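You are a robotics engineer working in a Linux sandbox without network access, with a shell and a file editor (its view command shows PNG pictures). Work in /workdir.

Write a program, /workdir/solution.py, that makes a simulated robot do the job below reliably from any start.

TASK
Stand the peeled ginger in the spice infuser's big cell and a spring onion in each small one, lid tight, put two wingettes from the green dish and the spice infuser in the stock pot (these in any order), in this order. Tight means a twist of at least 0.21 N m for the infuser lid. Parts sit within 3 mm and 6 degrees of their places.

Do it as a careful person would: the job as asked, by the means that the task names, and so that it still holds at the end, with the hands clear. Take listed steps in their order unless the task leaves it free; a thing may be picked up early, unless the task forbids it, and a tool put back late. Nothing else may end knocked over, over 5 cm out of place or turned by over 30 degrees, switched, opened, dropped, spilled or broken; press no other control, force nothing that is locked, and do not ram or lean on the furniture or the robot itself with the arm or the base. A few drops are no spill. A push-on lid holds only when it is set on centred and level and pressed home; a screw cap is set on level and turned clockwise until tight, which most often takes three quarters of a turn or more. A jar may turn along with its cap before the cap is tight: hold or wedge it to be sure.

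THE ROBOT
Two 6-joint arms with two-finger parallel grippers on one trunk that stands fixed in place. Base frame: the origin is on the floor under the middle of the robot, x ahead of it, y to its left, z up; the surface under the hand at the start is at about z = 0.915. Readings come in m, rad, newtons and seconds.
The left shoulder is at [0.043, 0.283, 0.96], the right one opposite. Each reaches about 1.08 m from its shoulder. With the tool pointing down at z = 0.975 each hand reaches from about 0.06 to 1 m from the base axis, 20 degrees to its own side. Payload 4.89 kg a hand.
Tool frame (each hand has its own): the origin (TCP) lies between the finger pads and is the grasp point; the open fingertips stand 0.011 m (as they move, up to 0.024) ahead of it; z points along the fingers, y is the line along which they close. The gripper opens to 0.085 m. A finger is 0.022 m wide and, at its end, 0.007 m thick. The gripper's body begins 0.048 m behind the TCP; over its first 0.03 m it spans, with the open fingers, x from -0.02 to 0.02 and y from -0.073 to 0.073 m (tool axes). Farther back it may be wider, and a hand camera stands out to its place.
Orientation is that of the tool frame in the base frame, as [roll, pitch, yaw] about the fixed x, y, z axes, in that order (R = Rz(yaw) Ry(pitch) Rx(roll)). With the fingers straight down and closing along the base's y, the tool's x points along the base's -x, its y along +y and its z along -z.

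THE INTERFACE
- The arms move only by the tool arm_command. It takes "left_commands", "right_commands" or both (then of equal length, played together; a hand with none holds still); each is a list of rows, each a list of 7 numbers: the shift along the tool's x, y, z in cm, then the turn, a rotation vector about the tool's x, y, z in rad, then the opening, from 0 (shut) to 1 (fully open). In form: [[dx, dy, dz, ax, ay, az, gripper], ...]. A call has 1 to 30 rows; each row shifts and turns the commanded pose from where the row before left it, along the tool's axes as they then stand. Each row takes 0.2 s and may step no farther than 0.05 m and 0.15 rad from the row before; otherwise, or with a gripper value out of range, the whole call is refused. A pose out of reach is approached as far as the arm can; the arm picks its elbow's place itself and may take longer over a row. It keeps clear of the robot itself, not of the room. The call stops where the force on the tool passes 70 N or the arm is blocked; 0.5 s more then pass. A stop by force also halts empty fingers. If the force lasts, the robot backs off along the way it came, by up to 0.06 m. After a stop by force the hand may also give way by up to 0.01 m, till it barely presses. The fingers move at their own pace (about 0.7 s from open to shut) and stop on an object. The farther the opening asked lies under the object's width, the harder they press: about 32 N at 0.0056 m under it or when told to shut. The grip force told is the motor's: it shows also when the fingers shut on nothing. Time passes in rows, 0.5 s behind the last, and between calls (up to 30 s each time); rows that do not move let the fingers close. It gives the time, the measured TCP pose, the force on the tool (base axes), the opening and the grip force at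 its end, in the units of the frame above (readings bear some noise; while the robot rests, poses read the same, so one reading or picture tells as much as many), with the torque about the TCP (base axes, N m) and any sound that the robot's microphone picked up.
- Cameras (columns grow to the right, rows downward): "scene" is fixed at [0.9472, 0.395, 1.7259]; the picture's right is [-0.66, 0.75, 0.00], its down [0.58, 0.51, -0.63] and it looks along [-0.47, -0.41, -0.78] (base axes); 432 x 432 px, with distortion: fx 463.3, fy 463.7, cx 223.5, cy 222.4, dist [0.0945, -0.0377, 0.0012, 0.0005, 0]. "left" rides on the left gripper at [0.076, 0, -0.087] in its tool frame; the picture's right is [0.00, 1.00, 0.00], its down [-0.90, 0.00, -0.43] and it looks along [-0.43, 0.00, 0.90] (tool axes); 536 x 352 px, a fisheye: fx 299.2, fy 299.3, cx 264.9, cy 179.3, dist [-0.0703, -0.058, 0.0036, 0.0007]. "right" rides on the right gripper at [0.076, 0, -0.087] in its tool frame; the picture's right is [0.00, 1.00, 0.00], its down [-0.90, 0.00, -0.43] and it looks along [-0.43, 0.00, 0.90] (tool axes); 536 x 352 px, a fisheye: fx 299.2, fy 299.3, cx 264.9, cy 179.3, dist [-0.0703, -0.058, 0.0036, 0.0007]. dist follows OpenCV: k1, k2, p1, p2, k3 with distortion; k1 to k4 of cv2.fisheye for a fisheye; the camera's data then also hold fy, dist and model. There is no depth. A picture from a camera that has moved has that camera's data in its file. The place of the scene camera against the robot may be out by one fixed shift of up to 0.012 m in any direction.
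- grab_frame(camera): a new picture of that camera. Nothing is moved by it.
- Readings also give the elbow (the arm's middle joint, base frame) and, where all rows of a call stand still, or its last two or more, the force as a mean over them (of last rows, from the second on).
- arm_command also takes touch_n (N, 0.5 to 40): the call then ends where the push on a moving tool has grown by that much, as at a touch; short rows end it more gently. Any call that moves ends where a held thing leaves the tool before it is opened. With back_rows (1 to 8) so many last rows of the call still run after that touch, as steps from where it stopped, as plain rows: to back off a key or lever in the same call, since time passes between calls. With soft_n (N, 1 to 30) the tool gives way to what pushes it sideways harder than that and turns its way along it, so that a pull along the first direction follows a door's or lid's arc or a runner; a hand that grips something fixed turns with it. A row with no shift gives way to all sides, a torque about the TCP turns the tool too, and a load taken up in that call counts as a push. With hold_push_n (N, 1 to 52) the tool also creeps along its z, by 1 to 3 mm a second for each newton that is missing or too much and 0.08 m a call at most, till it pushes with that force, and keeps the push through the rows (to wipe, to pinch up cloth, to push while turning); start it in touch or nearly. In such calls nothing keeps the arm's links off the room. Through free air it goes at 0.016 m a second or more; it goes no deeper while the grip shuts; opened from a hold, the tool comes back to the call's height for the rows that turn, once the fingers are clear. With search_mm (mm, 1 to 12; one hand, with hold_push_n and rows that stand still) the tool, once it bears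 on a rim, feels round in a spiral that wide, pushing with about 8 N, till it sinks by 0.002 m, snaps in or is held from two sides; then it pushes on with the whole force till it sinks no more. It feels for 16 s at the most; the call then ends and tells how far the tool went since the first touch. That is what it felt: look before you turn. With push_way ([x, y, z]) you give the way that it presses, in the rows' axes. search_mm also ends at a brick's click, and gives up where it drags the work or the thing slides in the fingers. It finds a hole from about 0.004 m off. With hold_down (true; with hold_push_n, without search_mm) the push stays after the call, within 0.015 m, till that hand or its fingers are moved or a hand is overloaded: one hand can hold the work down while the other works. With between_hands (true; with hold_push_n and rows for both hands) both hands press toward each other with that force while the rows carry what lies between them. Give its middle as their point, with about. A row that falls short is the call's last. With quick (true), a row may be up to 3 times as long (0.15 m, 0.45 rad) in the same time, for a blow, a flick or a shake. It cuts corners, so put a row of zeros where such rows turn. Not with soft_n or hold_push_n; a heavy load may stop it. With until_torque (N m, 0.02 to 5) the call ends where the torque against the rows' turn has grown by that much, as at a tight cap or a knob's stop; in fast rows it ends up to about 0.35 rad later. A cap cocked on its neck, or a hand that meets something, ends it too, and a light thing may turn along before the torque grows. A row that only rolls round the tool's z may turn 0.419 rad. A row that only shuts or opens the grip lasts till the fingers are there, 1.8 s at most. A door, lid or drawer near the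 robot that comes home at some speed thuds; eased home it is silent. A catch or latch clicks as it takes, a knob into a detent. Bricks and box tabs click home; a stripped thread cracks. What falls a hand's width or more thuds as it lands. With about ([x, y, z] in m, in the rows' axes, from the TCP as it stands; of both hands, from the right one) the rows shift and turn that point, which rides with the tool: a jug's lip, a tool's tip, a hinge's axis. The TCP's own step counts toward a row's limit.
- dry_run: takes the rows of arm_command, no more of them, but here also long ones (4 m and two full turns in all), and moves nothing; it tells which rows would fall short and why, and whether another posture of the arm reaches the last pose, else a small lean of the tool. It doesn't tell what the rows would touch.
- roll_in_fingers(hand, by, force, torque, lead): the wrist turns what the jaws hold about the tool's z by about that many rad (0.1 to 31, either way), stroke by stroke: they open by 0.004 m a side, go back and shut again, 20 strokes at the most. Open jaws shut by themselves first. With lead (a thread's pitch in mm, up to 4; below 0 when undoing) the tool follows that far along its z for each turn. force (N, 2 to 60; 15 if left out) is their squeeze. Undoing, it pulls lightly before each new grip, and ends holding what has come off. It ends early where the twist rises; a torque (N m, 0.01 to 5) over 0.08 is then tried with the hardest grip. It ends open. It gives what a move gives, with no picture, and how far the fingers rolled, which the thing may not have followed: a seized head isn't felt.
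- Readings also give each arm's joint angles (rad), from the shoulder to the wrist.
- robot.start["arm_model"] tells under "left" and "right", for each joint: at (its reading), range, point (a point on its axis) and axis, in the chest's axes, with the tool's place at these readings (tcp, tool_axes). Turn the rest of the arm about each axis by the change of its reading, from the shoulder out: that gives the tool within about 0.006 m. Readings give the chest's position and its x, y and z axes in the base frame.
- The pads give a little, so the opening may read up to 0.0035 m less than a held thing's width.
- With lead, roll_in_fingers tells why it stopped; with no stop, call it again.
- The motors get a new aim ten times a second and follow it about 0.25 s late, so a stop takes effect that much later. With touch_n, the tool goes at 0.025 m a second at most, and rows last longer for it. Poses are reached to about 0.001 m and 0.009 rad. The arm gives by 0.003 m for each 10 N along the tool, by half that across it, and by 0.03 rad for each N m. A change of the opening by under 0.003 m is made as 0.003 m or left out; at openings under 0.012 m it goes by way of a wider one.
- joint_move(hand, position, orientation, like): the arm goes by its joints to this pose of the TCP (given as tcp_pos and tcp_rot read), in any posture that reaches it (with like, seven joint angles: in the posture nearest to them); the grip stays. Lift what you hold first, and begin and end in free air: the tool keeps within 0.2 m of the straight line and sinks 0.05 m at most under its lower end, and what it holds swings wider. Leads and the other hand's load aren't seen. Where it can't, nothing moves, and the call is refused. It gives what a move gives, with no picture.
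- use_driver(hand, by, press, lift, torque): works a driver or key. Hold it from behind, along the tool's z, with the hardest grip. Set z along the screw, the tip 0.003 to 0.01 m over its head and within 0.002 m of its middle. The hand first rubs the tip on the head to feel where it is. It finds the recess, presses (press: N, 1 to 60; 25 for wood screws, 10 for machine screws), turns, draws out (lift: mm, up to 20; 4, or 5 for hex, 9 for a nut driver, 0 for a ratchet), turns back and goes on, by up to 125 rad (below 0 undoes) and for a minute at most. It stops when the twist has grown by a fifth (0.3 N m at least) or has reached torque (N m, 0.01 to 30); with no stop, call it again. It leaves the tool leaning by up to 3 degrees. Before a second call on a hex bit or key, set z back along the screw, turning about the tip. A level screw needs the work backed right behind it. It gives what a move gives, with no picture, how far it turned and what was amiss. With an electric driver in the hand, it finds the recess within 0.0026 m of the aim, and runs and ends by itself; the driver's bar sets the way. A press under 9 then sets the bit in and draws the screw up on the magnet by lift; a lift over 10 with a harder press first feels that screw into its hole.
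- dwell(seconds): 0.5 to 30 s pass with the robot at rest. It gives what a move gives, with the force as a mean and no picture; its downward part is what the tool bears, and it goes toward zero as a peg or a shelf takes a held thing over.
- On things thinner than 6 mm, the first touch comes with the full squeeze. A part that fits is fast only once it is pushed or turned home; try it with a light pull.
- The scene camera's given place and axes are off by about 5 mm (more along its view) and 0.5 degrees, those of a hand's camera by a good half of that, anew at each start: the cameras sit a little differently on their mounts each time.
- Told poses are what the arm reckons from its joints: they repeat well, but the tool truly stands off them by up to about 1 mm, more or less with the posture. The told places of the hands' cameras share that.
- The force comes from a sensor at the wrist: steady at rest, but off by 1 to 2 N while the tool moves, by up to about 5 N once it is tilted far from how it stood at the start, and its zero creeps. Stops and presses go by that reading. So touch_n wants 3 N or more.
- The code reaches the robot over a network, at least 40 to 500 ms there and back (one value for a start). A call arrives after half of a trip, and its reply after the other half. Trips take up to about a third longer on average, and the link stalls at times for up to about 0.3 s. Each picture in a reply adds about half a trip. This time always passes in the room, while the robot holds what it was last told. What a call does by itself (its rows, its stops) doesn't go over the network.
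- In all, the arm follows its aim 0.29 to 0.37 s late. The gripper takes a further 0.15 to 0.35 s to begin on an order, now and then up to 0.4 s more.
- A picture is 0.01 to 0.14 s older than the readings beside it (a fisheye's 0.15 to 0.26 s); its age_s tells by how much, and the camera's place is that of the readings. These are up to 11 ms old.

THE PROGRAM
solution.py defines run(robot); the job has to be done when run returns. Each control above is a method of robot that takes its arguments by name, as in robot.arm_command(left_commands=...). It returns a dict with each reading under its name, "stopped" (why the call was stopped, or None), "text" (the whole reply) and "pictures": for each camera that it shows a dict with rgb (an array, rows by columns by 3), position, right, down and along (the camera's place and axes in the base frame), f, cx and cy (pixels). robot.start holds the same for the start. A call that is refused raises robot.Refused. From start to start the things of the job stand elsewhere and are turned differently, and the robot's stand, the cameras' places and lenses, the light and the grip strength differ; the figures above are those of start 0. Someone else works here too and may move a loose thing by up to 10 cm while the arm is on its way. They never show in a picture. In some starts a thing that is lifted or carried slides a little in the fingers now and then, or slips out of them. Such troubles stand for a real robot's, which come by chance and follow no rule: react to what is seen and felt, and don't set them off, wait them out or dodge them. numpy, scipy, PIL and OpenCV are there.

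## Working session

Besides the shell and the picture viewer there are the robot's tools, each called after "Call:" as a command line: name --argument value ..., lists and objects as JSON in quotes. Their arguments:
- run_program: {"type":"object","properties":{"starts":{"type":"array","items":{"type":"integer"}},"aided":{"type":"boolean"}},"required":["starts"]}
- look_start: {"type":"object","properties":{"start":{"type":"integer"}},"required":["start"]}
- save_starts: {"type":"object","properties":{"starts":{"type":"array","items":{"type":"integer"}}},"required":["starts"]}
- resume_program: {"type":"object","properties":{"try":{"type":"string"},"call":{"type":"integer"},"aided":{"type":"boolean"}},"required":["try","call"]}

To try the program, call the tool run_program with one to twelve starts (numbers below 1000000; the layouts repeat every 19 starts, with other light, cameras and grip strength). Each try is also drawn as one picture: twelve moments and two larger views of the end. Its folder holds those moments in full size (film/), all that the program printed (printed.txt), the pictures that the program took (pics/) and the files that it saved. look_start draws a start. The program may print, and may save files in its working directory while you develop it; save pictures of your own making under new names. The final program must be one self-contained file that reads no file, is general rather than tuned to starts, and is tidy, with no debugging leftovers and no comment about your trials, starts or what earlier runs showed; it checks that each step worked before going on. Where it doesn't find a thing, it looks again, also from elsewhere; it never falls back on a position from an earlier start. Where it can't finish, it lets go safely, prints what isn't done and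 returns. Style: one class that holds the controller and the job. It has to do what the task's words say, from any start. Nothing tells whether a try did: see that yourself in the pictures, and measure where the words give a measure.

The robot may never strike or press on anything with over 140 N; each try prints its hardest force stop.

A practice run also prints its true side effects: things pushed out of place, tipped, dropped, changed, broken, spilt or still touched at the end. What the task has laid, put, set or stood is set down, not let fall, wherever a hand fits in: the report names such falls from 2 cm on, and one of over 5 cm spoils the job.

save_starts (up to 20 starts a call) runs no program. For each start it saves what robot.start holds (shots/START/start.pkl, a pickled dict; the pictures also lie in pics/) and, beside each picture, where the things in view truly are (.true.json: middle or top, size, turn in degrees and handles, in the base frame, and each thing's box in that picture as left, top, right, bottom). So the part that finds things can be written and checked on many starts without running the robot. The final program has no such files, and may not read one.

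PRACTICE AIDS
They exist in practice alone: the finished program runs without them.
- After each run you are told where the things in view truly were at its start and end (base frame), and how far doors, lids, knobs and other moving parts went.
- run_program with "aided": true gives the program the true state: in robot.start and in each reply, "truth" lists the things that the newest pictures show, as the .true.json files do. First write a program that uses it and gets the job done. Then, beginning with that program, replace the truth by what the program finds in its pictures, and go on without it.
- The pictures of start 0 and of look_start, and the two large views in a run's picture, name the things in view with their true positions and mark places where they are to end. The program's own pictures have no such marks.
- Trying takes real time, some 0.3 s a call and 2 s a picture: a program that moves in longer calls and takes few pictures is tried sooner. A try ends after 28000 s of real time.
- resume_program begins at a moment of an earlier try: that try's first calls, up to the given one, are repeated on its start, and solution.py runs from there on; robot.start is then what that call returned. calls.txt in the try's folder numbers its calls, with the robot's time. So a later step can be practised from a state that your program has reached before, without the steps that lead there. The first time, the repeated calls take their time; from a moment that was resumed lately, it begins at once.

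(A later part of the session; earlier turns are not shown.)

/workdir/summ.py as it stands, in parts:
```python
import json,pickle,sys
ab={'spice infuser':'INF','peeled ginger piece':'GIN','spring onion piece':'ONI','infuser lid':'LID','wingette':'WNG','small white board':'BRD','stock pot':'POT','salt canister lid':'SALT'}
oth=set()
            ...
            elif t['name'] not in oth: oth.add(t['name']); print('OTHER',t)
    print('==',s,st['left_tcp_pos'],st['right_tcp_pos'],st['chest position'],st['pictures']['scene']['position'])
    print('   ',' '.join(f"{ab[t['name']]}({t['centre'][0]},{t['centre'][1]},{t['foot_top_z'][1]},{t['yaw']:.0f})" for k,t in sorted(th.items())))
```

View /workdir/runs/002_start2/pics/000_left.png

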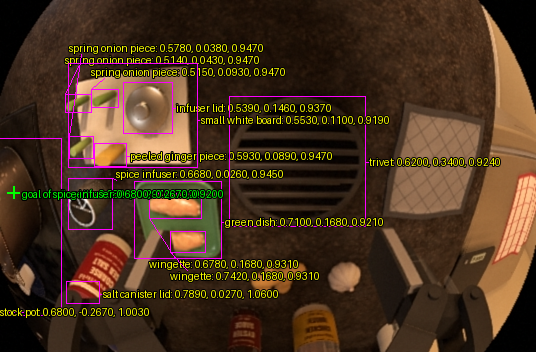

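View /workdir/pics/sc6.png

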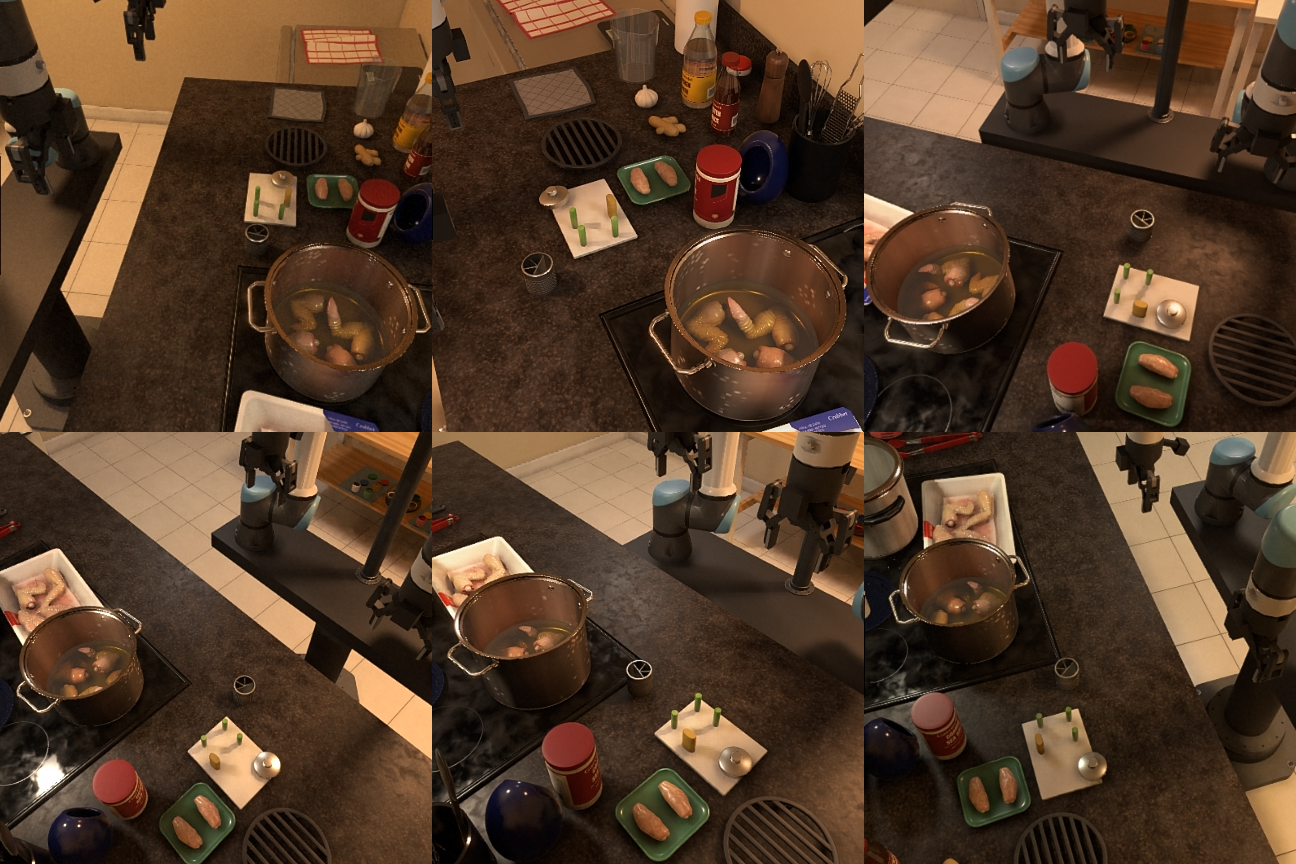

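View /workdir/pics/sc12.png

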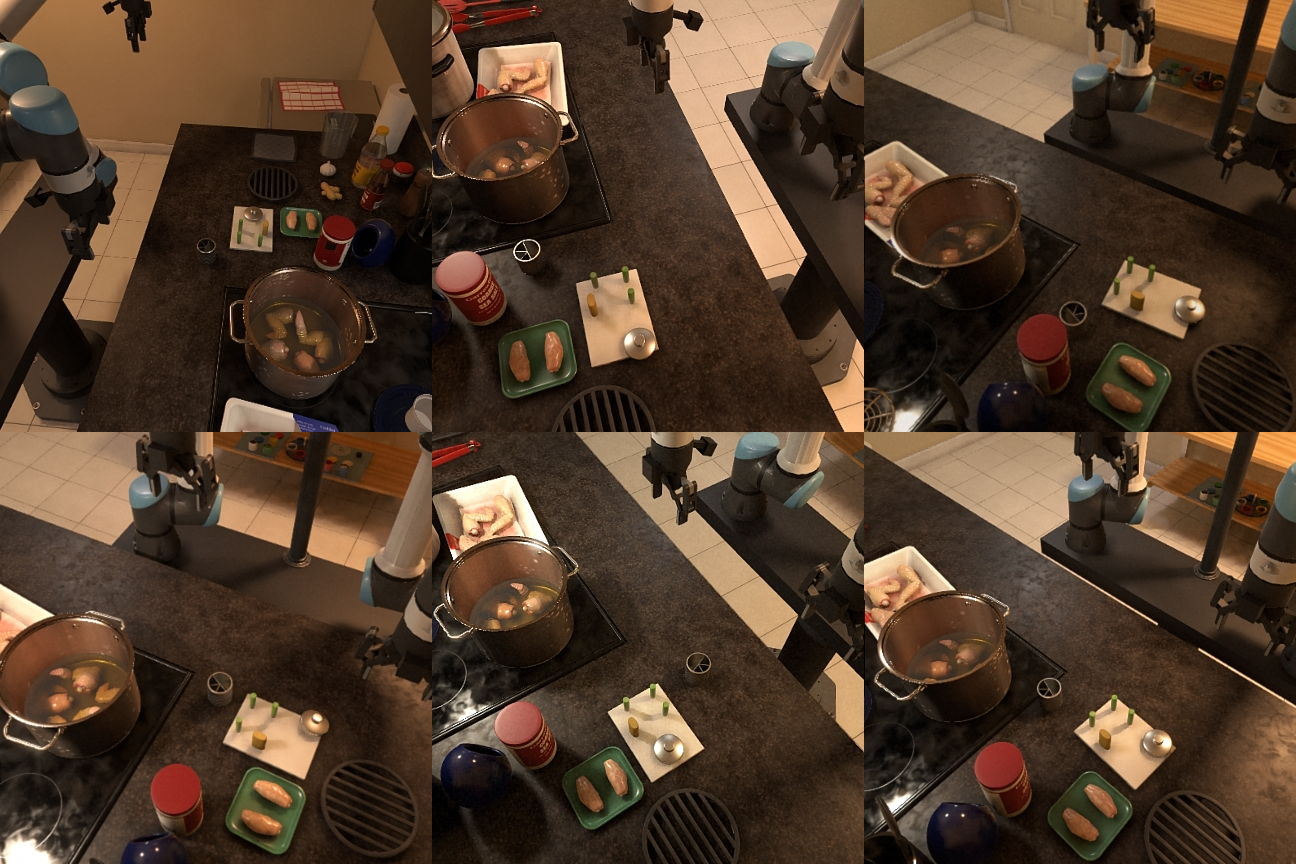

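```bash
cd /workdir; for s in 7 15 1 11 9; do python3 -c "
import json
for t in json.load(open('shots/$s/pics/000_left.true.json'))['things']:
    if t['name']=='infuser lid': print(t)"; done
```

```text
{'name': 'infuser lid', 'centre': [0.608, 0.3, 0.935], 'size': [0.061, 0.061, 0.028], 'yaw': 161.0, 'tilt': 13, 'foot_top_z': [0.913, 0.958], 'box': [238, 193, 283, 236]}
{'name': 'infuser lid', 'centre': [0.501, 0.243, 0.936], 'size': [0.061, 0.061, 0.028], 'yaw': 72.0, 'tilt': 14, 'foot_top_z': [0.914, 0.957], 'box': [159, 72, 213, 124]}
{'name': 'infuser lid', 'centre': [0.559, 0.148, 0.937], 'size': [0.061, 0.061, 0.028], 'yaw': -11.0, 'tilt': 0, 'foot_top_z': [0.923, 0.951], 'box': [265, 155, 310, 197]}
{'name': 'infuser lid', 'centre': [0.706, 0.329, 0.937], 'size': [0.061, 0.061, 0.028], 'yaw': -36.0, 'tilt': 0, 'foot_top_z': [0.923, 0.951], 'box': [238, 234, 272, 263]}
{'name': 'infuser lid', 'centre': [0.714, 0.24, 0.937], 'size': [0.061, 0.061, 0.028], 'yaw': -155.0, 'tilt': 0, 'foot_top_z': [0.923, 0.951], 'box': [216, 222, 252, 254]}
```

```bash
mkdir -p /workdir/dev; cd /workdir; cat > dev/base.py <<'E'
import numpy as np, cv2, pickle, time
from scipy.spatial.transform import Rotation as Rot

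def down(yaw=0.0, lean=0.0):
    """fingers down, closing along base y at yaw 0; lean about the tool's y"""
    return Rot.from_euler('z', yaw).as_matrix() @ np.diag([-1., 1., -1.]) @ Rot.from_euler('y', lean).as_matrix()

class Base:
    def __init__(s, robot):
        s.robot = robot; s.last = robot.start; s.grip = {h: min(1, robot.start[h+'_grip_width']/0.085) for h in ('left','right')}
        s.shots = []
        s.truth = robot.start.get('truth')
    def pose(s, h):
        return np.array(s.last[h+'_tcp_pos']), Rot.from_euler('xyz', s.last[h+'_tcp_rot']).as_matrix()
    def call(s, name, **kw):
        r = getattr(s.robot, name)(**kw)
        if 'left_tcp_pos' in r: s.last = r
        if r.get('truth'): s.truth = r['truth']
        return r
    def rows(s, h, p, R, step=0.04, turn=0.13):
        p0, R0 = s.pose(h)
        p = p0 if p is None else np.array(p, float); R = R0 if R is None else R
        rv = Rot.from_matrix(R0.T @ R).as_rotvec()
        n = int(max(1, np.ceil(np.linalg.norm(p-p0)/step), np.ceil(np.linalg.norm(rv)/turn)))
        out = []
        for i in range(n):
            Ri = R0 @ Rot.from_rotvec(rv*i/n).as_matrix()
            out.append([*map(float, Ri.T @ (p-p0)/n*100), *map(float, rv/n), float(s.grip[h])])
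        return out
    def move(s, h, p=None, R=None, grip=None, step=0.04, turn=0.13, **kw):
        if grip is not None: s.grip[h] = min(1, max(0, grip/0.085))
        rows = s.rows(h, p, R, step, turn)
        for i in range(0, len(rows), 30):
            r = s.call('arm_command', **{h+'_commands': rows[i:i+30]}, **kw)
            if r['stopped']: print('STOP', r['stopped']); break
        return r
    def fingers(s, h, w):
        s.grip[h] = min(1, max(0, w/0.085))
        return s.call('arm_command', **{h+'_commands': [[0,0,0,0,0,0,float(s.grip[h])]]})
    def show(s, h, tag=''):
        r = s.last
        print(tag, 't', r['time'], r[h+'_tcp_pos'], r[h+'_tcp_rot'], 'F', r[h+'_force'], 'M', r[h+'_moment'], 'w', r[h+'_grip_width'], r[h+'_grasp_force'], r['stopped'])
    def snap(s, cam, tag=''):
        r = s.call('grab_frame', camera=cam)
        pic = dict(r['pictures'][cam]); pic['tag'] = tag; pic['cam'] = cam; pic['truth'] = r.get('truth')
        if cam != 'scene': pic['tcp'], pic['R'] = s.pose(cam); pic['w'] = s.last[cam+'_grip_width']
        s.shots.append(pic)
        return r
    def save(s):
        pickle.dump(s.shots, open('shots.pkl', 'wb'))
    def find(s, name, truth=None):
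        t = truth or s.robot.start['truth']
        if isinstance(t, dict): t = t['things']
        return [x for x in t if x['name'] == name and 'centre' in x]
    def view(s, h, target, dist, yaw=0.0, lean=0.0):
        R = down(yaw, lean)
        along = R @ np.array([-0.43, 0, 0.903]); cam = np.array(target) - dist*along
        return s.move(h, cam - R @ np.array([0.076, 0, -0.087]), R)
E
cat > dev/e1.py <<'E'
def run(robot):
    s = Base(robot)
    print(robot.start.keys())
    inf = np.array(s.find('spice infuser')[0]['centre']); lid = np.array(s.find('infuser lid')[0]['centre'])
    gin = np.array(s.find('peeled ginger piece')[0]['centre']); pot = np.array(s.find('stock pot')[0]['centre'])
    h='left'
    t0=time.time()
    r = s.move(h, inf+[0.076,0,0.09], down(0)); print(r.keys(), r['pictures'].keys(), r['text'], time.time()-t0); s.show(h); print(inf+[0.076,0,0.09])
    r = s.snap(h,'inf top'); print(r.keys(), r['text'], time.time()-t0)
    s.move(h, inf+[0.0,0,0.06], down(0)); s.show(h); s.snap(h,'inf near')
    s.fingers(h,0.013); s.show(h); s.snap(h,'13')
    s.fingers(h,0.0); s.show(h); s.snap(h,'0')
    s.fingers(h,0.085)
    s.move(h, lid+[0.05,0,0.08], down(0)); s.show(h); s.snap(h,'lid top')
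    s.move(h, lid+[-0.08,0,0.08], down(0,-0.5)); s.show(h)
    s.move(h, lid+[-0.04,0.02,0.03], down(0,-0.5)); s.show(h); s.snap(h,'lid side')
    s.move(h, lid+[-0.08,0,0.12], down(0))
    s.move(h, gin+[0.04,-0.02,0.07], down(0)); s.snap(h,'gin top')
    s.move(h, [0.74,0.22,1.05], down(0)); s.snap(h,'dish')
    s.move(h, [0.5,0.3,1.2], down(0))
    h='right'
    s.move(h, [pot[0]+0.06,pot[1],1.22], down(0,0.3)); s.snap(h,'pot')
    s.move(h, [pot[0]+0.05,pot[1],1.13], down(0,0.3)); s.snap(h,'pot')
    s.save()
E
cat dev/base.py dev/e1.py > solution.py
```

```text
(no output)
```

Call:
run_program --starts '[0]' --aided true

```text
start 0: the program ran to its end; ended at 37 s after 24 calls; force stops 0; side effects: none; picture: runs/003_start0/film.png
truly, at the start (base frame, m): spice infuser middle [0.407, 0.123, 0.945], turned -98.0 degrees; peeled ginger piece middle [0.6, 0.155, 0.947], turned 0.0 degrees; spring onion piece middle [0.522, 0.157, 0.947], turned -90.0 degrees; spring onion piece middle [0.522, 0.107, 0.947], turned -90.0 degrees; spring onion piece middle [0.586, 0.103, 0.947], turned -90.0 degrees; infuser lid middle [0.56, 0.228, 0.937], turned -90.0 degrees; wingette middle [0.742, 0.218, 0.931], turned -86.0 degrees; wingette middle [0.678, 0.218, 0.931], turned -94.0 degrees; small white board middle [0.56, 0.175, 0.919], turned -90.0 degrees; stock pot middle [0.68, -0.217, 1.003], turned -90.0 degrees; chicken wing middle [0.633, -0.254, 0.94]; trivet middle [0.62, 0.39, 0.924], turned -90.0 degrees; salt canister lid middle [0.789, 0.077, 1.06], turned -28.0 degrees
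truly, at the end (base frame, m): spice infuser middle [0.407, 0.123, 0.945], turned -98.0 degrees; peeled ginger piece middle [0.6, 0.155, 0.947], turned 0.0 degrees; spring onion piece middle [0.522, 0.157, 0.947], turned -90.0 degrees; spring onion piece middle [0.522, 0.107, 0.947], turned -90.0 degrees; spring onion piece middle [0.586, 0.103, 0.947], turned -90.0 degrees; infuser lid middle [0.56, 0.228, 0.937], turned -90.0 degrees; wingette middle [0.742, 0.218, 0.931], turned -86.0 degrees; stock pot top [0.68, -0.217, 0.92], turned -90.0 degrees; wingette middle [0.678, 0.218, 0.931], turned -94.0 degrees; stock pot middle [0.68, -0.217, 1.003], turned -90.0 degrees; chicken wing middle [0.739, -0.211, 0.936]; chicken wing middle [0.633, -0.254, 0.94]; plastic measuring cup middle [0.936, -0.335, 0.957], turned -90.0 degrees; left rear knob middle [1.033, -0.19, 1.121], turned to 180.0 degrees (shut 180.0, open 0.0); salt canister lid middle [0.789, 0.077, 1.06], turned -28.0 degrees; trivet middle [0.62, 0.39, 0.924], turned -90.0 degrees
truly, parts that move: left rear knob turns from 180 (shut) to 0 (open) degrees: 180 at the start, 180 to 180 on the way, 180 at the end
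dict_keys(['stopped', 'text', 'time', 'left_tcp_pos', 'left_tcp_rot', 'left_force', 'left_moment', 'left_grip_width', 'left_grasp_force', 'left_joint angles', 'left_elbow', 'right_tcp_pos', 'right_tcp_rot', 'right_force', 'right_moment', 'right_grip_width', 'right_grasp_force', 'right_joint angles', 'right_elbow', 'chest position', 'chest axes', 'truth', 'pictures', 'arm_model'])
dict_keys(['stopped', 'text', 'time', 'left_tcp_pos', 'left_tcp_rot', 'left_force', 'left_moment', 'left_grip_width', 'left_grasp_force', 'left_joint angles', 'left_elbow', 'right_tcp_pos', 'right_tcp_rot', 'right_force', 'right_moment', 'right_grip_width', 'right_grasp_force', 'right_joint angles', 'right_elbow', "left joints allow a turn about the tool's z of", 'chest position', 'chest axes', 'truth', 'pictures']) dict_keys([]) time: 2.5
left_tcp_pos: [0.4829, 0.1225, 1.035]
left_tcp_rot: [3.14, 0.0, 3.138]
left_force: [0.4, 0.3, 0.8]
left_moment: [-0.05, 0.05, 0.02]
left_grip_width: 0.0852
left_grasp_force: 0.2
left_joint angles: [0.351, 0.054, 0.0, 1.794, 1.847, 1.573, 0.349]
left_elbow: [0.0791, 0.4058, 1.3841]
right_tcp_pos: [0.3855, -0.0465, 1.2157]
right_tcp_rot: [3.141, 0.0, 3.14]
right_force: [0.3, -0.1, 0.3]
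right_moment: [0.01, 0.05, -0.01]
right_grip_width: 0.0852
right_grasp_force: 0.1
right_joint angles: [0.579, -0.019, 0.0, 1.403, 1.382, 1.571, 0.581]
right_elbow: [0.049, -0.4191, 1.3849]
left joints allow a turn about the tool's z of: [3.316, -2.618]
chest position: [0.0001, 0.0002, 0.9601]
chest axes: [[1.0, 0.0, -0.0001], [0.0, 1.0, 0.0], [0.0001, 0.0, 1.0]] 2.327198028564453
 t 2.5 [0.4829, 0.1225, 1.035] [3.14, 0.0, 3.138] F [0.4, 0.3, 0.8] M [-0.05, 0.05, 0.02] w 0.0852 0.2 None
[0.483 0.123 1.035]
dict_keys(['stopped', 'text', 'taken', 'truth', 'pictures']) taken 4.133119106292725
 t 4.9 [0.4071, 0.1233, 1.0051] [3.142, 0.004, -3.136] F [0.2, -0.1, 0.0] M [0.03, 0.04, -0.01] w 0.0852 0.1 None
 t 7.8 [0.4073, 0.1232, 1.0046] [3.141, 0.0, -3.136] F [0.3, 0.1, 0.2] M [-0.01, 0.04, -0.01] w 0.0132 0.1 None
 t 10.1 [0.4073, 0.1232, 1.0046] [3.141, 0.0, -3.136] F [0.3, 0.2, -0.1] M [-0.02, 0.04, -0.01] w 0.0 24.0 None
 t 15.8 [0.6102, 0.2277, 1.0169] [-3.142, -0.002, 3.14] F [-0.2, 0.1, 0.1] M [-0.02, -0.03, -0.01] w 0.0848 0.1 None
 t 18.4 [0.4793, 0.2288, 1.0169] [-3.137, 0.506, -3.136] F [0.3, 1.0, -0.6] M [-0.14, 0.01, -0.09] w 0.0848 0.1 None
 t 20.0 [0.5199, 0.2471, 0.9669] [3.137, 0.496, 3.138] F [-0.4, 0.3, 0.0] M [-0.08, -0.05, -0.05] w 0.0848 0.1 None
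```

```bash
cd /workdir; ls -R runs/003_start0 | head -60; cat runs/003_start0/calls.txt | head -8; cat > dev/mont.py <<'E'
import sys,glob,cv2,numpy as np
out=sys.argv[1]; cols=int(sys.argv[2]); sc=float(sys.argv[3]); fs=sys.argv[4:]
ims=[cv2.imread(f) for f in fs]
ims=[cv2.resize(i,None,fx=sc,fy=sc,interpolation=cv2.INTER_CUBIC if sc>1 else cv2.INTER_AREA) for i in ims]
H=max(i.shape[0] for i in ims);W=max(i.shape[1] for i in ims)
rows=(len(ims)+cols-1)//cols
M=np.zeros((H*rows,W*cols,3),np.uint8)
for k,i in enumerate(ims):
    cv2.putText(i,'/'.join(fs[k].split('/')[1::2])[:-4],(3,12),0,0.4,(0,255,255),1)
    M[H*(k//cols):H*(k//cols)+i.shape[0],W*(k%cols):W*(k%cols)+i.shape[1]]=i
cv2.imwrite(out,M)
E
python3 dev/mont.py pics/m.png 2 1.5 $(ls runs/003_start0/pics/*.png | grep -v 000_ | head -6)
```

```text
runs/003_start0:
calls.txt
film
film.png
pics
printed.txt
shots.pkl
solution.py

runs/003_start0/film:
00_0s.png
01_5s.png
02_5s.png
03_11s.png
04_16s.png
05_16s.png
06_23s.png
07_23s.png
08_28s.png
09_34s.png
10_34s.png
11_37s.png

runs/003_start0/pics:
000_left.json
000_left.png
000_right.json
000_right.png
000_scene.json
000_scene.png
002_left.json
002_left.png
004_left.json
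004_left.png
007_left.json
007_left.png
009_left.json
009_left.png
014_left.json
014_left.png
017_left.json
017_left.png
021_left.json
021_left.png
023_left.json
023_left.png
028_right.json
028_right.png
030_right.json
030_right.png
1 2.5 s arm_command
2 3.0 s grab_frame
3 4.9 s arm_command
4 5.3 s grab_frame
5 7.8 s arm_command
6 8.2 s grab_frame
7 10.1 s arm_command
8 10.6 s grab_frame
```

View /workdir/pics/m.png

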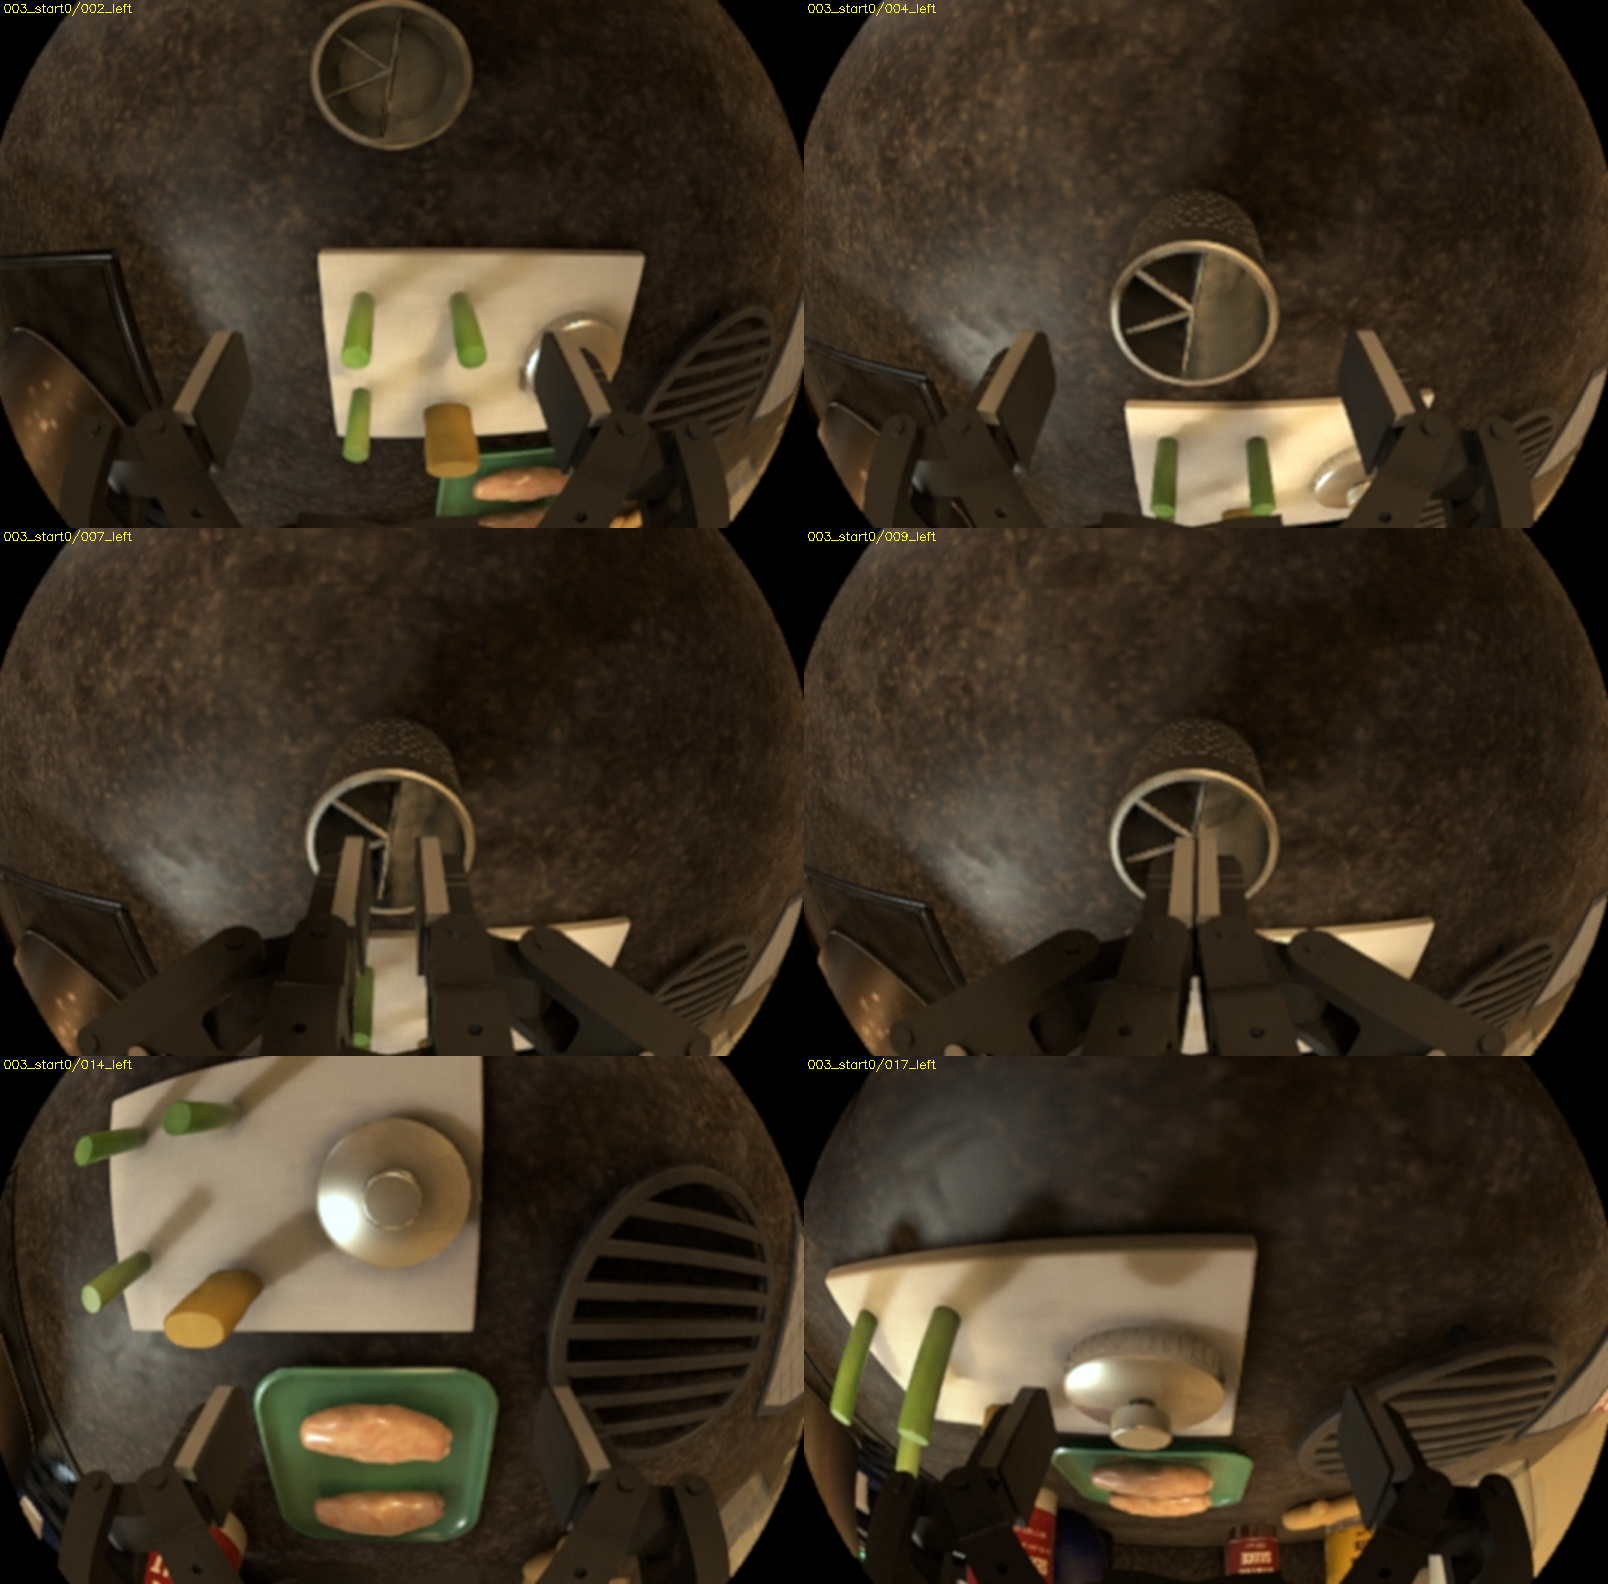

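```bash
cd /workdir; python3 dev/mont.py pics/m.png 2 1.3 $(ls runs/003_start0/pics/*.png | grep -v 000_ | tail -4); python3 -c "
import pickle
S=pickle.load(open('runs/003_start0/shots.pkl','rb'))
for t in S[-1]['truth']: print(t)
for p in S[:3]: print(p['R'].T@(p['position']-p['tcp']), p['R'].T@p['along'], p['R'].T@p['right'])
"
```

```text
{'name': 'spice infuser', 'centre': [0.407, 0.123, 0.945], 'size': [0.054, 0.054, 0.06], 'yaw': -98.0, 'tilt': 0, 'foot_top_z': [0.915, 0.975]}
{'name': 'peeled ginger piece', 'centre': [0.6, 0.155, 0.947], 'size': [0.016, 0.03, 0.049], 'yaw': 0.0, 'tilt': 0, 'foot_top_z': [0.923, 0.972]}
{'name': 'spring onion piece', 'centre': [0.522, 0.157, 0.947], 'size': [0.013, 0.013, 0.049], 'yaw': -90.0, 'tilt': 0, 'foot_top_z': [0.923, 0.972]}
{'name': 'spring onion piece', 'centre': [0.522, 0.107, 0.947], 'size': [0.013, 0.013, 0.049], 'yaw': -90.0, 'tilt': 0, 'foot_top_z': [0.923, 0.972]}
{'name': 'spring onion piece', 'centre': [0.586, 0.103, 0.947], 'size': [0.013, 0.013, 0.049], 'yaw': -90.0, 'tilt': 0, 'foot_top_z': [0.923, 0.972]}
{'name': 'infuser lid', 'centre': [0.56, 0.228, 0.937], 'size': [0.061, 0.061, 0.028], 'yaw': -90.0, 'tilt': 0, 'foot_top_z': [0.923, 0.951]}
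{'name': 'wingette', 'centre': [0.742, 0.218, 0.931], 'size': [0.076, 0.034, 0.022], 'yaw': -86.0, 'tilt': 0, 'foot_top_z': [0.92, 0.942]}
{'name': 'stock pot', 'top': [0.68, -0.217, 0.92], 'size': [0.169, 0.169], 'yaw': -90.0}
{'name': 'wingette', 'centre': [0.678, 0.218, 0.931], 'size': [0.076, 0.033, 0.022], 'yaw': -94.0, 'tilt': 0, 'foot_top_z': [0.92, 0.942]}
{'name': 'stock pot', 'centre': [0.68, -0.217, 1.003], 'size': [0.255, 0.32, 0.175], 'yaw': -90.0, 'tilt': 0, 'foot_top_z': [0.915, 1.09], 'handles': [[0.83, -0.2, 1.057], [0.53, -0.234, 1.057]]}
{'name': 'chicken wing', 'centre': [0.739, -0.211, 0.936], 'corners': [[0.778, -0.188, 0.934], [0.699, -0.171, 0.957], [0.698, -0.212, 0.933], [0.76, -0.255, 0.939]], 'top_z': 0.967}
{'name': 'chicken wing', 'centre': [0.633, -0.254, 0.94], 'corners': [[0.654, -0.298, 0.958], [0.65, -0.218, 0.941], [0.589, -0.242, 0.931], [0.642, -0.306, 0.959]], 'top_z': 0.968}
{'name': 'plastic measuring cup', 'centre': [0.936, -0.335, 0.957], 'size': [0.069, 0.067, 0.077], 'yaw': -90.0, 'tilt': 0, 'foot_top_z': [0.919, 0.996]}
{'name': 'left rear knob', 'centre': [1.033, -0.19, 1.121], 'handles': [[1.025, -0.19, 1.122]], 'moves': 'turns', 'axis': [-0.99, 0.0, 0.12], 'pivot': [1.043, -0.19, 1.119], 'now': 180.0, 'shut_open': [180.0, 0.0]}
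{'name': 'salt canister lid', 'centre': [0.789, 0.077, 1.06], 'size': [0.082, 0.082, 0.012], 'yaw': -28.0, 'tilt': 0, 'foot_top_z': [1.054, 1.066]}
{'name': 'trivet', 'centre': [0.62, 0.39, 0.924], 'size': [0.18, 0.18, 0.018], 'yaw': -90.0, 'tilt': 0, 'foot_top_z': [0.915, 0.933]}
[ 0.07660238  0.00066272 -0.08659905] [-0.43110548 -0.0021884   0.90239766] [2.92667158e-04 1.00000254e+00 2.59266025e-03]
[ 0.07625067  0.00059299 -0.08690595] [-4.27488449e-01 -6.42754061e-04  9.04017518e-01] [1.16879169e-05 1.00001604e+00 6.92609171e-04]
[ 0.07669712  0.00078027 -0.08659955] [-0.43100109 -0.00154525  0.90239924] [7.28798691e-06 1.00001485e+00 1.69266265e-03]
```

View /workdir/pics/m.png

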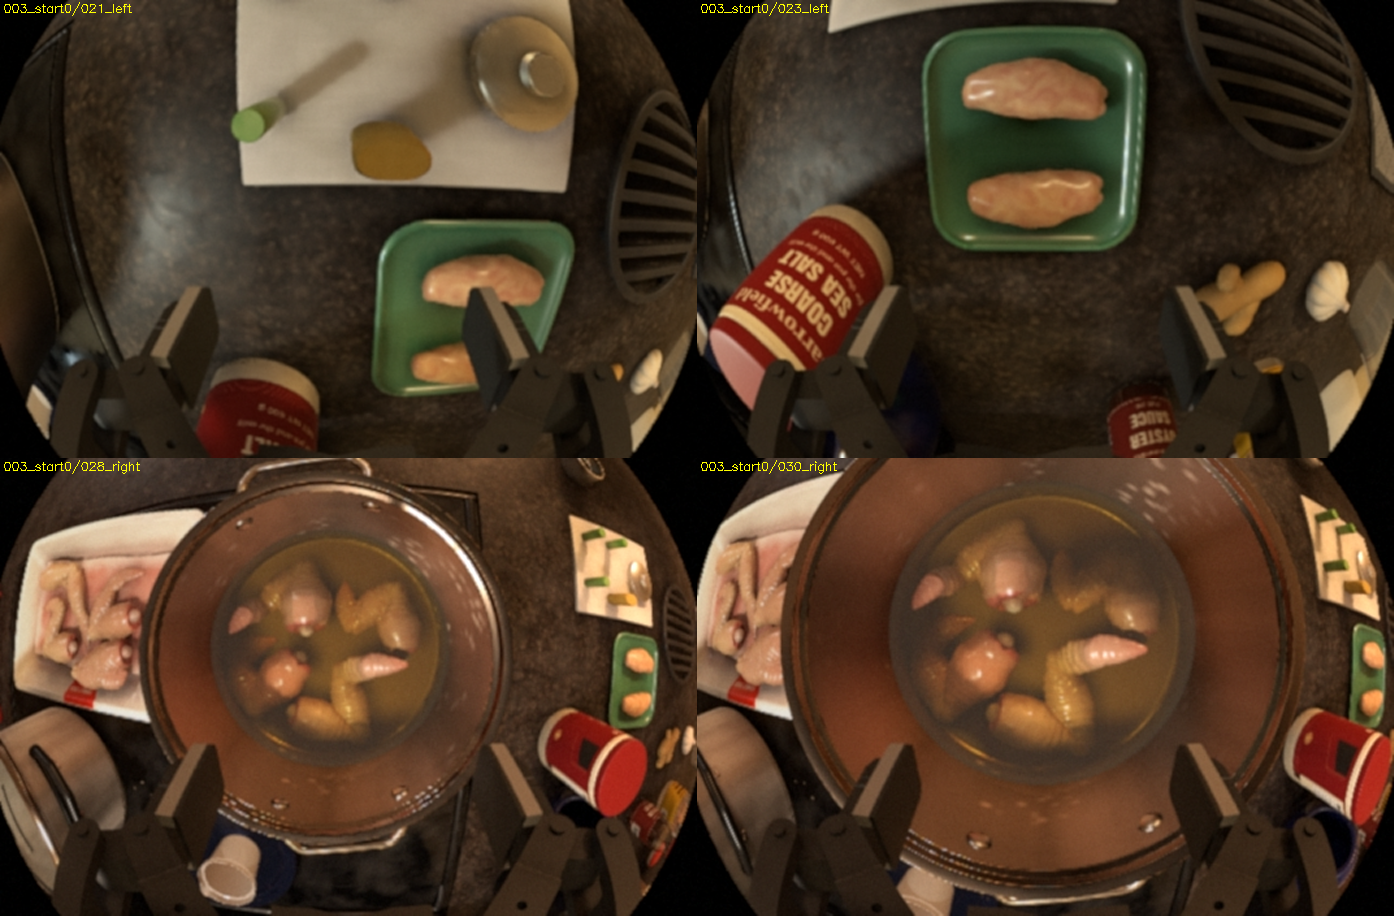

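```bash
cd /workdir; cat > dev/cam.py <<'E'
import numpy as np, cv2
from scipy.spatial.transform import Rotation as Rot
class View:
    def __init__(s, pic, fix=np.zeros(6)):
        s.pic=pic; s.rgb=pic['rgb']; A=np.array([pic['right'],pic['down'],pic['along']]).T
        u,_,vt=np.linalg.svd(A); A=u@vt
        s.o=np.array(pic['position'])+A@fix[:3]; s.A=A@Rot.from_rotvec(fix[3:]).as_matrix()
        s.K=np.array([[pic['f'],0,pic['cx']],[0,pic['fy'],pic['cy']],[0,0,1]]); s.d=np.array(pic['dist'],float); s.fish=pic['model']=='fisheye'
    def project(s,P):
        q=(np.asarray(P,float)-s.o)@s.A; x,y,z=q[...,0],q[...,1],q[...,2]; k=s.d
        if s.fish:
            r=np.hypot(x,y)+1e-12; t=np.minimum(np.arctan2(r,z),1.2); t2=t*t
            g=t*(1+t2*(k[0]+t2*(k[1]+t2*(k[2]+t2*k[3]))))/r; u,v=x*g,y*g
        else:
            x=x/z;y=y/z;r2=x*x+y*y;g=1+r2*(k[0]+r2*(k[1]+r2*k[4]))
            u=x*g+2*k[2]*x*y+k[3]*(r2+2*x*x); v=y*g+k[2]*(r2+2*y*y)+2*k[3]*x*y
        return np.stack([u*s.K[0,0]+s.K[0,2],v*s.K[1,1]+s.K[1,2]],-1)
    def rays(s,px):
        px=np.asarray(px,float).reshape(-1,1,2)
        n=(cv2.fisheye.undistortPoints(px,s.K,s.d) if s.fish else cv2.undistortPoints(px,s.K,s.d)).reshape(-1,2)
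        d=np.c_[n,np.ones(len(n))]@s.A.T
        return d/np.linalg.norm(d,axis=1,keepdims=True)
    def on_plane(s,px,z):
        d=s.rays(px); return s.o+d*((z-s.o[2])/d[:,2])[:,None]
    def plan(s,c,z,half,res):
        a=np.arange(-half,half+res/2,res); X,Y=np.meshgrid(c[0]+a,c[1]+a,indexing='ij')
        uv=s.project(np.stack([X,Y,np.full_like(X,z)],-1)).astype(np.float32)
        return cv2.remap(s.rgb,uv[...,0],uv[...,1],cv2.INTER_CUBIC)
def save(fn,im): cv2.imwrite(fn,np.ascontiguousarray(im[...,::-1]) if im.ndim==3 else im)
E
cat > /tmp/a.py <<'E'
import sys; sys.path.insert(0,'/workdir/dev')
from cam import *; import pickle
for h in ['left','right']:
  L=[]
  for i in range(19):
    st=pickle.load(open(f'shots/{i}/start.pkl','rb')); p=st['pictures'][h]; m=st['arm_model'][h]
    R=Rot.from_euler('xyz',st[h+'_tcp_rot']).as_matrix()
    L.append([*R.T@(p['position']-st[h+'_tcp_pos']),*R.T@p['along'],*R.T@p['right'],p['f'],p['cx'],p['cy'],*p['rgb'].shape[:2]])
  np.set_printoptions(precision=4,suppress=True,linewidth=200); print(np.mean(L,0)); print(np.std(L,0))
S=pickle.load(open('runs/003_start0/shots.pkl','rb'))
ims=[]
for k in (-2,-1):
    im=View(S[k]).plan([0.68,-0.217],0.94,0.14,0.0004).copy()
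    cv2.circle(im,(350,350),int(0.027/0.0004),(0,255,0),1);cv2.circle(im,(350,350),int(0.12/0.0004),(0,255,0),1)
    cv2.rectangle(im,(350-211,350-211),(350+211,350+211),(0,255,255),1)
    ims.append(im)
save('pics/m.png',np.hstack(ims))
E
python3 /tmp/a.py
```

```text
[  0.0764   0.0001  -0.0867  -0.4306  -0.0001   0.9025  -0.       1.       0.0001 299.2    264.9    179.3    352.     536.    ]
[0.0003 0.0005 0.0001 0.0007 0.0009 0.0004 0.0009 0.     0.0009 0.     0.     0.     0.     0.    ]
[  0.0762   0.0001  -0.0873  -0.4304  -0.0005   0.9027  -0.0003   1.       0.0004 299.2    264.9    179.3    352.     536.    ]
[0.0005 0.0004 0.0002 0.0007 0.0009 0.0003 0.0011 0.     0.0009 0.     0.     0.     0.     0.    ]
```

View /workdir/pics/m.png

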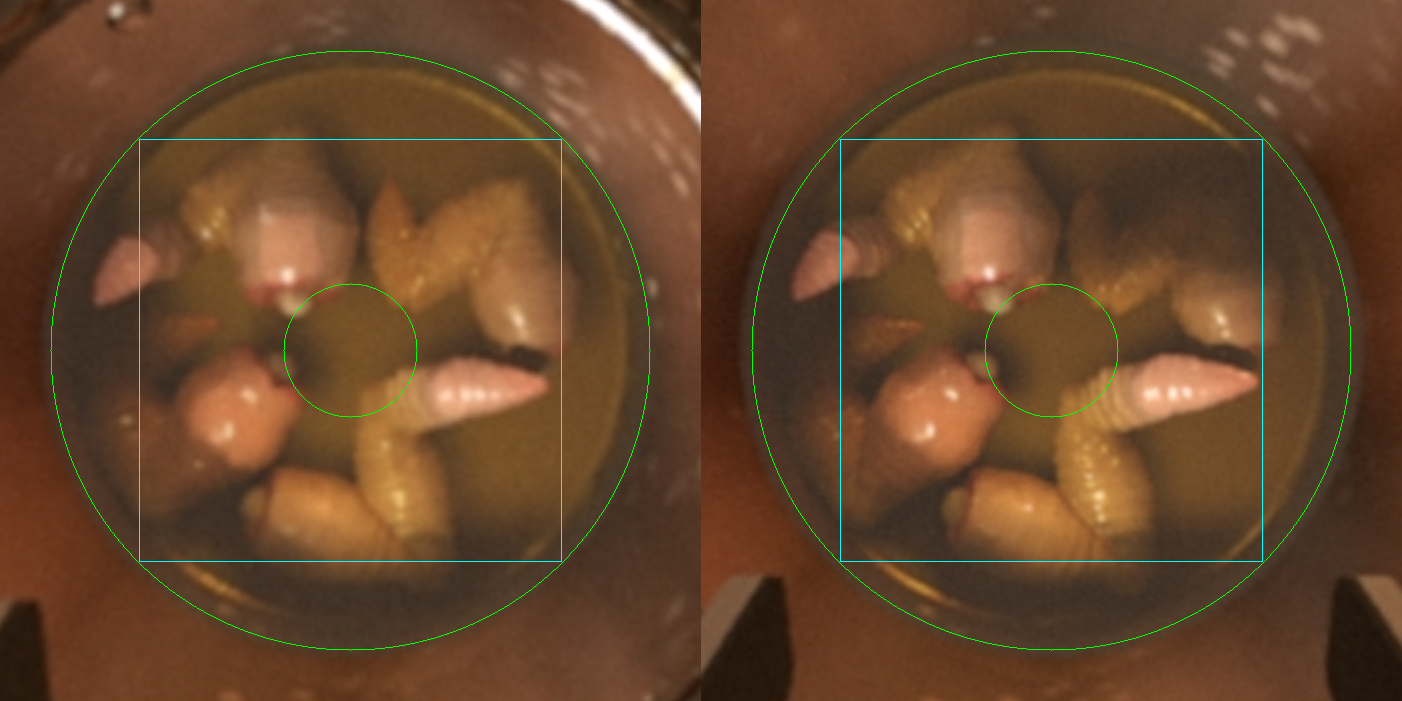

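```bash
cd /workdir; python3 - <<'E'
s=open('dev/base.py').read()
s=s.replace("        s.shots = []\n","        s.shots = []; s.cmd = {h: s.pose(h) for h in ('left','right')}\n")
s=s.replace("        p0, R0 = s.pose(h)\n        p = p0","        p0, R0 = s.cmd[h]\n        p = p0")
s=s.replace("        return out\n","        s.cmd[h] = (p, R)\n        return out\n")
s=s.replace("print('STOP', r['stopped']); break","print('STOP', r['stopped']); s.cmd[h] = s.pose(h); break")
s=s.replace("pic['w'] =","pic['cmd'] = s.cmd[cam]; pic['w'] =")
open('dev/base.py','w').write(s)
E
cat > dev/e2.py <<'E'
def run(robot):
    s = Base(robot)
    inf = np.array(s.find('spice infuser')[0]['centre']); lid = np.array(s.find('infuser lid')[0]['centre'])
    brd = np.array(s.find('peeled ginger piece')[0]['centre'])
    s.move('right',[0.35,-0.4,1.2])
    h='left'
    c=np.array([brd[0]-0.2,0.0,0.915])
    for yaw,d,lean in [(0,0.22,0),(-1.5,0.22,0),(-3.0,0.22,0),(-1.5,0.2,0.3),(0,0.18,0.0),(1.5,0.22,0)]:
        s.view(h,c,d,yaw,lean); s.snap(h,'cal'); s.show(h)
    for yaw in [1.5,0,-1.5]:
        s.view(h,inf+[0,0,0.03],0.15,yaw); s.snap(h,'inf')
    for yaw in [-1.5,0,1.5]:
        s.view(h,lid,0.18,yaw); s.snap(h,'lid')
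    s.move(h,c+[0,0,0.15],down(0))
    for w in (0.085,0.06,0.035,0.013):
        s.move(h,c+[0,0,0.035],down(0),grip=w)
        r=s.move(h,c+[0,0,0.0],step=0.002,touch_n=3); s.show(h,'touch'); print(r['text'][:300].split('left_tcp_pos')[0], r['text'][-200:])
        s.snap(h,'touch')
        s.move(h,c+[0,0,0.035],down(0)); s.show(h); s.snap(h,'after')
    s.save()
E
cat dev/base.py dev/e2.py > solution.py
```

```text
(no output)
```

Call:
run_program --starts '[1]' --aided true

```text
start 1: the program ran to its end; ended at 65 s after 46 calls; force stops 0; side effects: none; picture: runs/004_start1/film.png
truly, at the start (base frame, m): spice infuser middle [0.64, -0.098, 0.945], turned 24.0 degrees; peeled ginger piece middle [0.623, 0.054, 0.947], turned -6.0 degrees; spring onion piece middle [0.545, 0.064, 0.947], turned -96.0 degrees; spring onion piece middle [0.54, 0.015, 0.947], turned -96.0 degrees; spring onion piece middle [0.603, 0.004, 0.947], turned -96.0 degrees; infuser lid middle [0.559, 0.148, 0.937], turned -11.0 degrees; wingette middle [0.724, 0.115, 0.931], turned -94.0 degrees; stock pot top [0.73, -0.317, 0.92], turned -90.0 degrees; wingette middle [0.788, 0.116, 0.931], turned -86.0 degrees; small white board middle [0.585, 0.078, 0.919], turned -96.0 degrees; trivet middle [0.67, 0.29, 0.924], turned -90.0 degrees; green dish middle [0.756, 0.115, 0.921], turned -90.0 degrees; stock pot middle [0.73, -0.317, 1.003], turned -90.0 degrees; chicken wing middle [0.683, -0.354, 0.94]; salt canister lid middle [0.838, -0.023, 1.06], turned -28.0 degrees
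truly, at the end (base frame, m): spice infuser middle [0.64, -0.098, 0.945], turned 24.0 degrees; peeled ginger piece middle [0.623, 0.054, 0.947], turned -6.0 degrees; spring onion piece middle [0.545, 0.064, 0.947], turned -96.0 degrees; spring onion piece middle [0.54, 0.015, 0.947], turned -96.0 degrees; spring onion piece middle [0.603, 0.004, 0.947], turned -96.0 degrees; infuser lid middle [0.559, 0.148, 0.937], turned -11.0 degrees; wingette middle [0.724, 0.115, 0.931], turned -94.0 degrees; stock pot top [0.73, -0.317, 0.92], turned -90.0 degrees; wingette middle [0.788, 0.116, 0.931], turned -86.0 degrees; small white board middle [0.585, 0.078, 0.919], turned -96.0 degrees; green dish middle [0.756, 0.115, 0.921], turned -90.0 degrees; trivet middle [0.67, 0.29, 0.924], turned -90.0 degrees; red salt canister middle [0.838, -0.023, 0.989], turned -28.0 degrees; chicken wing middle [0.683, -0.354, 0.94]; salt canister lid middle [0.838, -0.023, 1.06], turned -28.0 degrees; stock pot middle [0.73, -0.317, 1.003], turned -90.0 degrees
truly, parts that move: top left drawers drawer slides from 0 (shut) to 475 (open) mm: 0 at the start, 0 to 0 on the way, 0 at the end; pan cupboard door turns from 0 (shut) to 108 (open) degrees: 0 at the start, 0 to 0 on the way, 0 at the end
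 the commanded pose now lies on the row's line, as far along as the tool got
 t 48.7 [0.4221, 0.0001, 0.9502] [-3.136, 0.002, 3.14] F [-0.1, 0.2, -0.2] M [-0.03, -0.01, -0.02] w 0.0851 0.1 None
STOP stopped in row 11 (left hand): the force on the tool changed by as much as was asked; the commanded pose now lies on the row's line, as far along as the tool got
touch t 53.1 [0.4223, 0.0, 0.9337] [-3.138, 0.002, 3.14] F [-0.2, 0.2, 1.2] M [-0.03, -0.04, 0.0] w 0.0605 0.3 stopped in row 11 (left hand): the force on the tool changed by as much as was asked; the commanded pose now lies on the row's line, as far along as the tool got
time: 53.1
 .0], [0.0, 1.0, 0.0], [0.0, 0.0, 1.0]]
stopped in row 11 (left hand): the force on the tool changed by as much as was asked; the commanded pose now lies on the row's line, as far along as the tool got
 t 54.3 [0.423, 0.0007, 0.9498] [3.138, -0.003, -3.134] F [0.2, 0.2, -0.5] M [-0.02, 0.02, -0.02] w 0.0605 0.0 None
STOP stopped in row 9 (left hand): the force on the tool changed by as much as was asked; the commanded pose now lies on the row's line, as far along as the tool got
touch t 58.3 [0.4232, -0.0001, 0.9377] [3.14, -0.002, -3.136] F [-0.1, 0.7, 1.0] M [-0.1, -0.02, 0.02] w 0.0353 0.1 stopped in row 9 (left hand): the force on the tool changed by as much as was asked; the commanded pose now lies on the row's line, as far along as the tool got
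time: 58.3
 0.0], [0.0, 1.0, 0.0], [0.0, 0.0, 1.0]]
stopped in row 9 (left hand): the force on the tool changed by as much as was asked; the commanded pose now lies on the row's line, as far along as the tool got
 t 59.5 [0.4231, 0.0, 0.9502] [3.142, 0.0, 3.138] F [-0.8, 0.4, -0.2] M [-0.04, -0.14, -0.02] w 0.0353 0.1 None
STOP stopped in row 8 (left hand): the force on the tool changed by as much as was asked; the commanded pose now lies on the row's line, as far along as the tool got
touch t 63.5 [0.4229, 0.0003, 0.9391] [3.14, -0.002, 3.138] F [-0.5, 0.4, 0.6] M [-0.04, -0.04, 0.02] w 0.0132 0.1 stopped in row 8 (left hand): the force on the tool changed by as much as was asked; the commanded pose now lies on the row's line, as far along as the tool got
time: 63.5
 0.0], [0.0, 1.0, 0.0], [0.0, 0.0, 1.0]]
stopped in row 8 (left hand): the force on the tool changed by as much as was asked; the commanded pose now lies on the row's line, as far along as the tool got
 t 64.7 [0.4235, -0.0005, 0.9498] [3.142, 0.0, 3.138] F [-1.0, 0.6, -0.3] M [-0.08, -0.15, 0.0] w 0.0132 0.0 None
```

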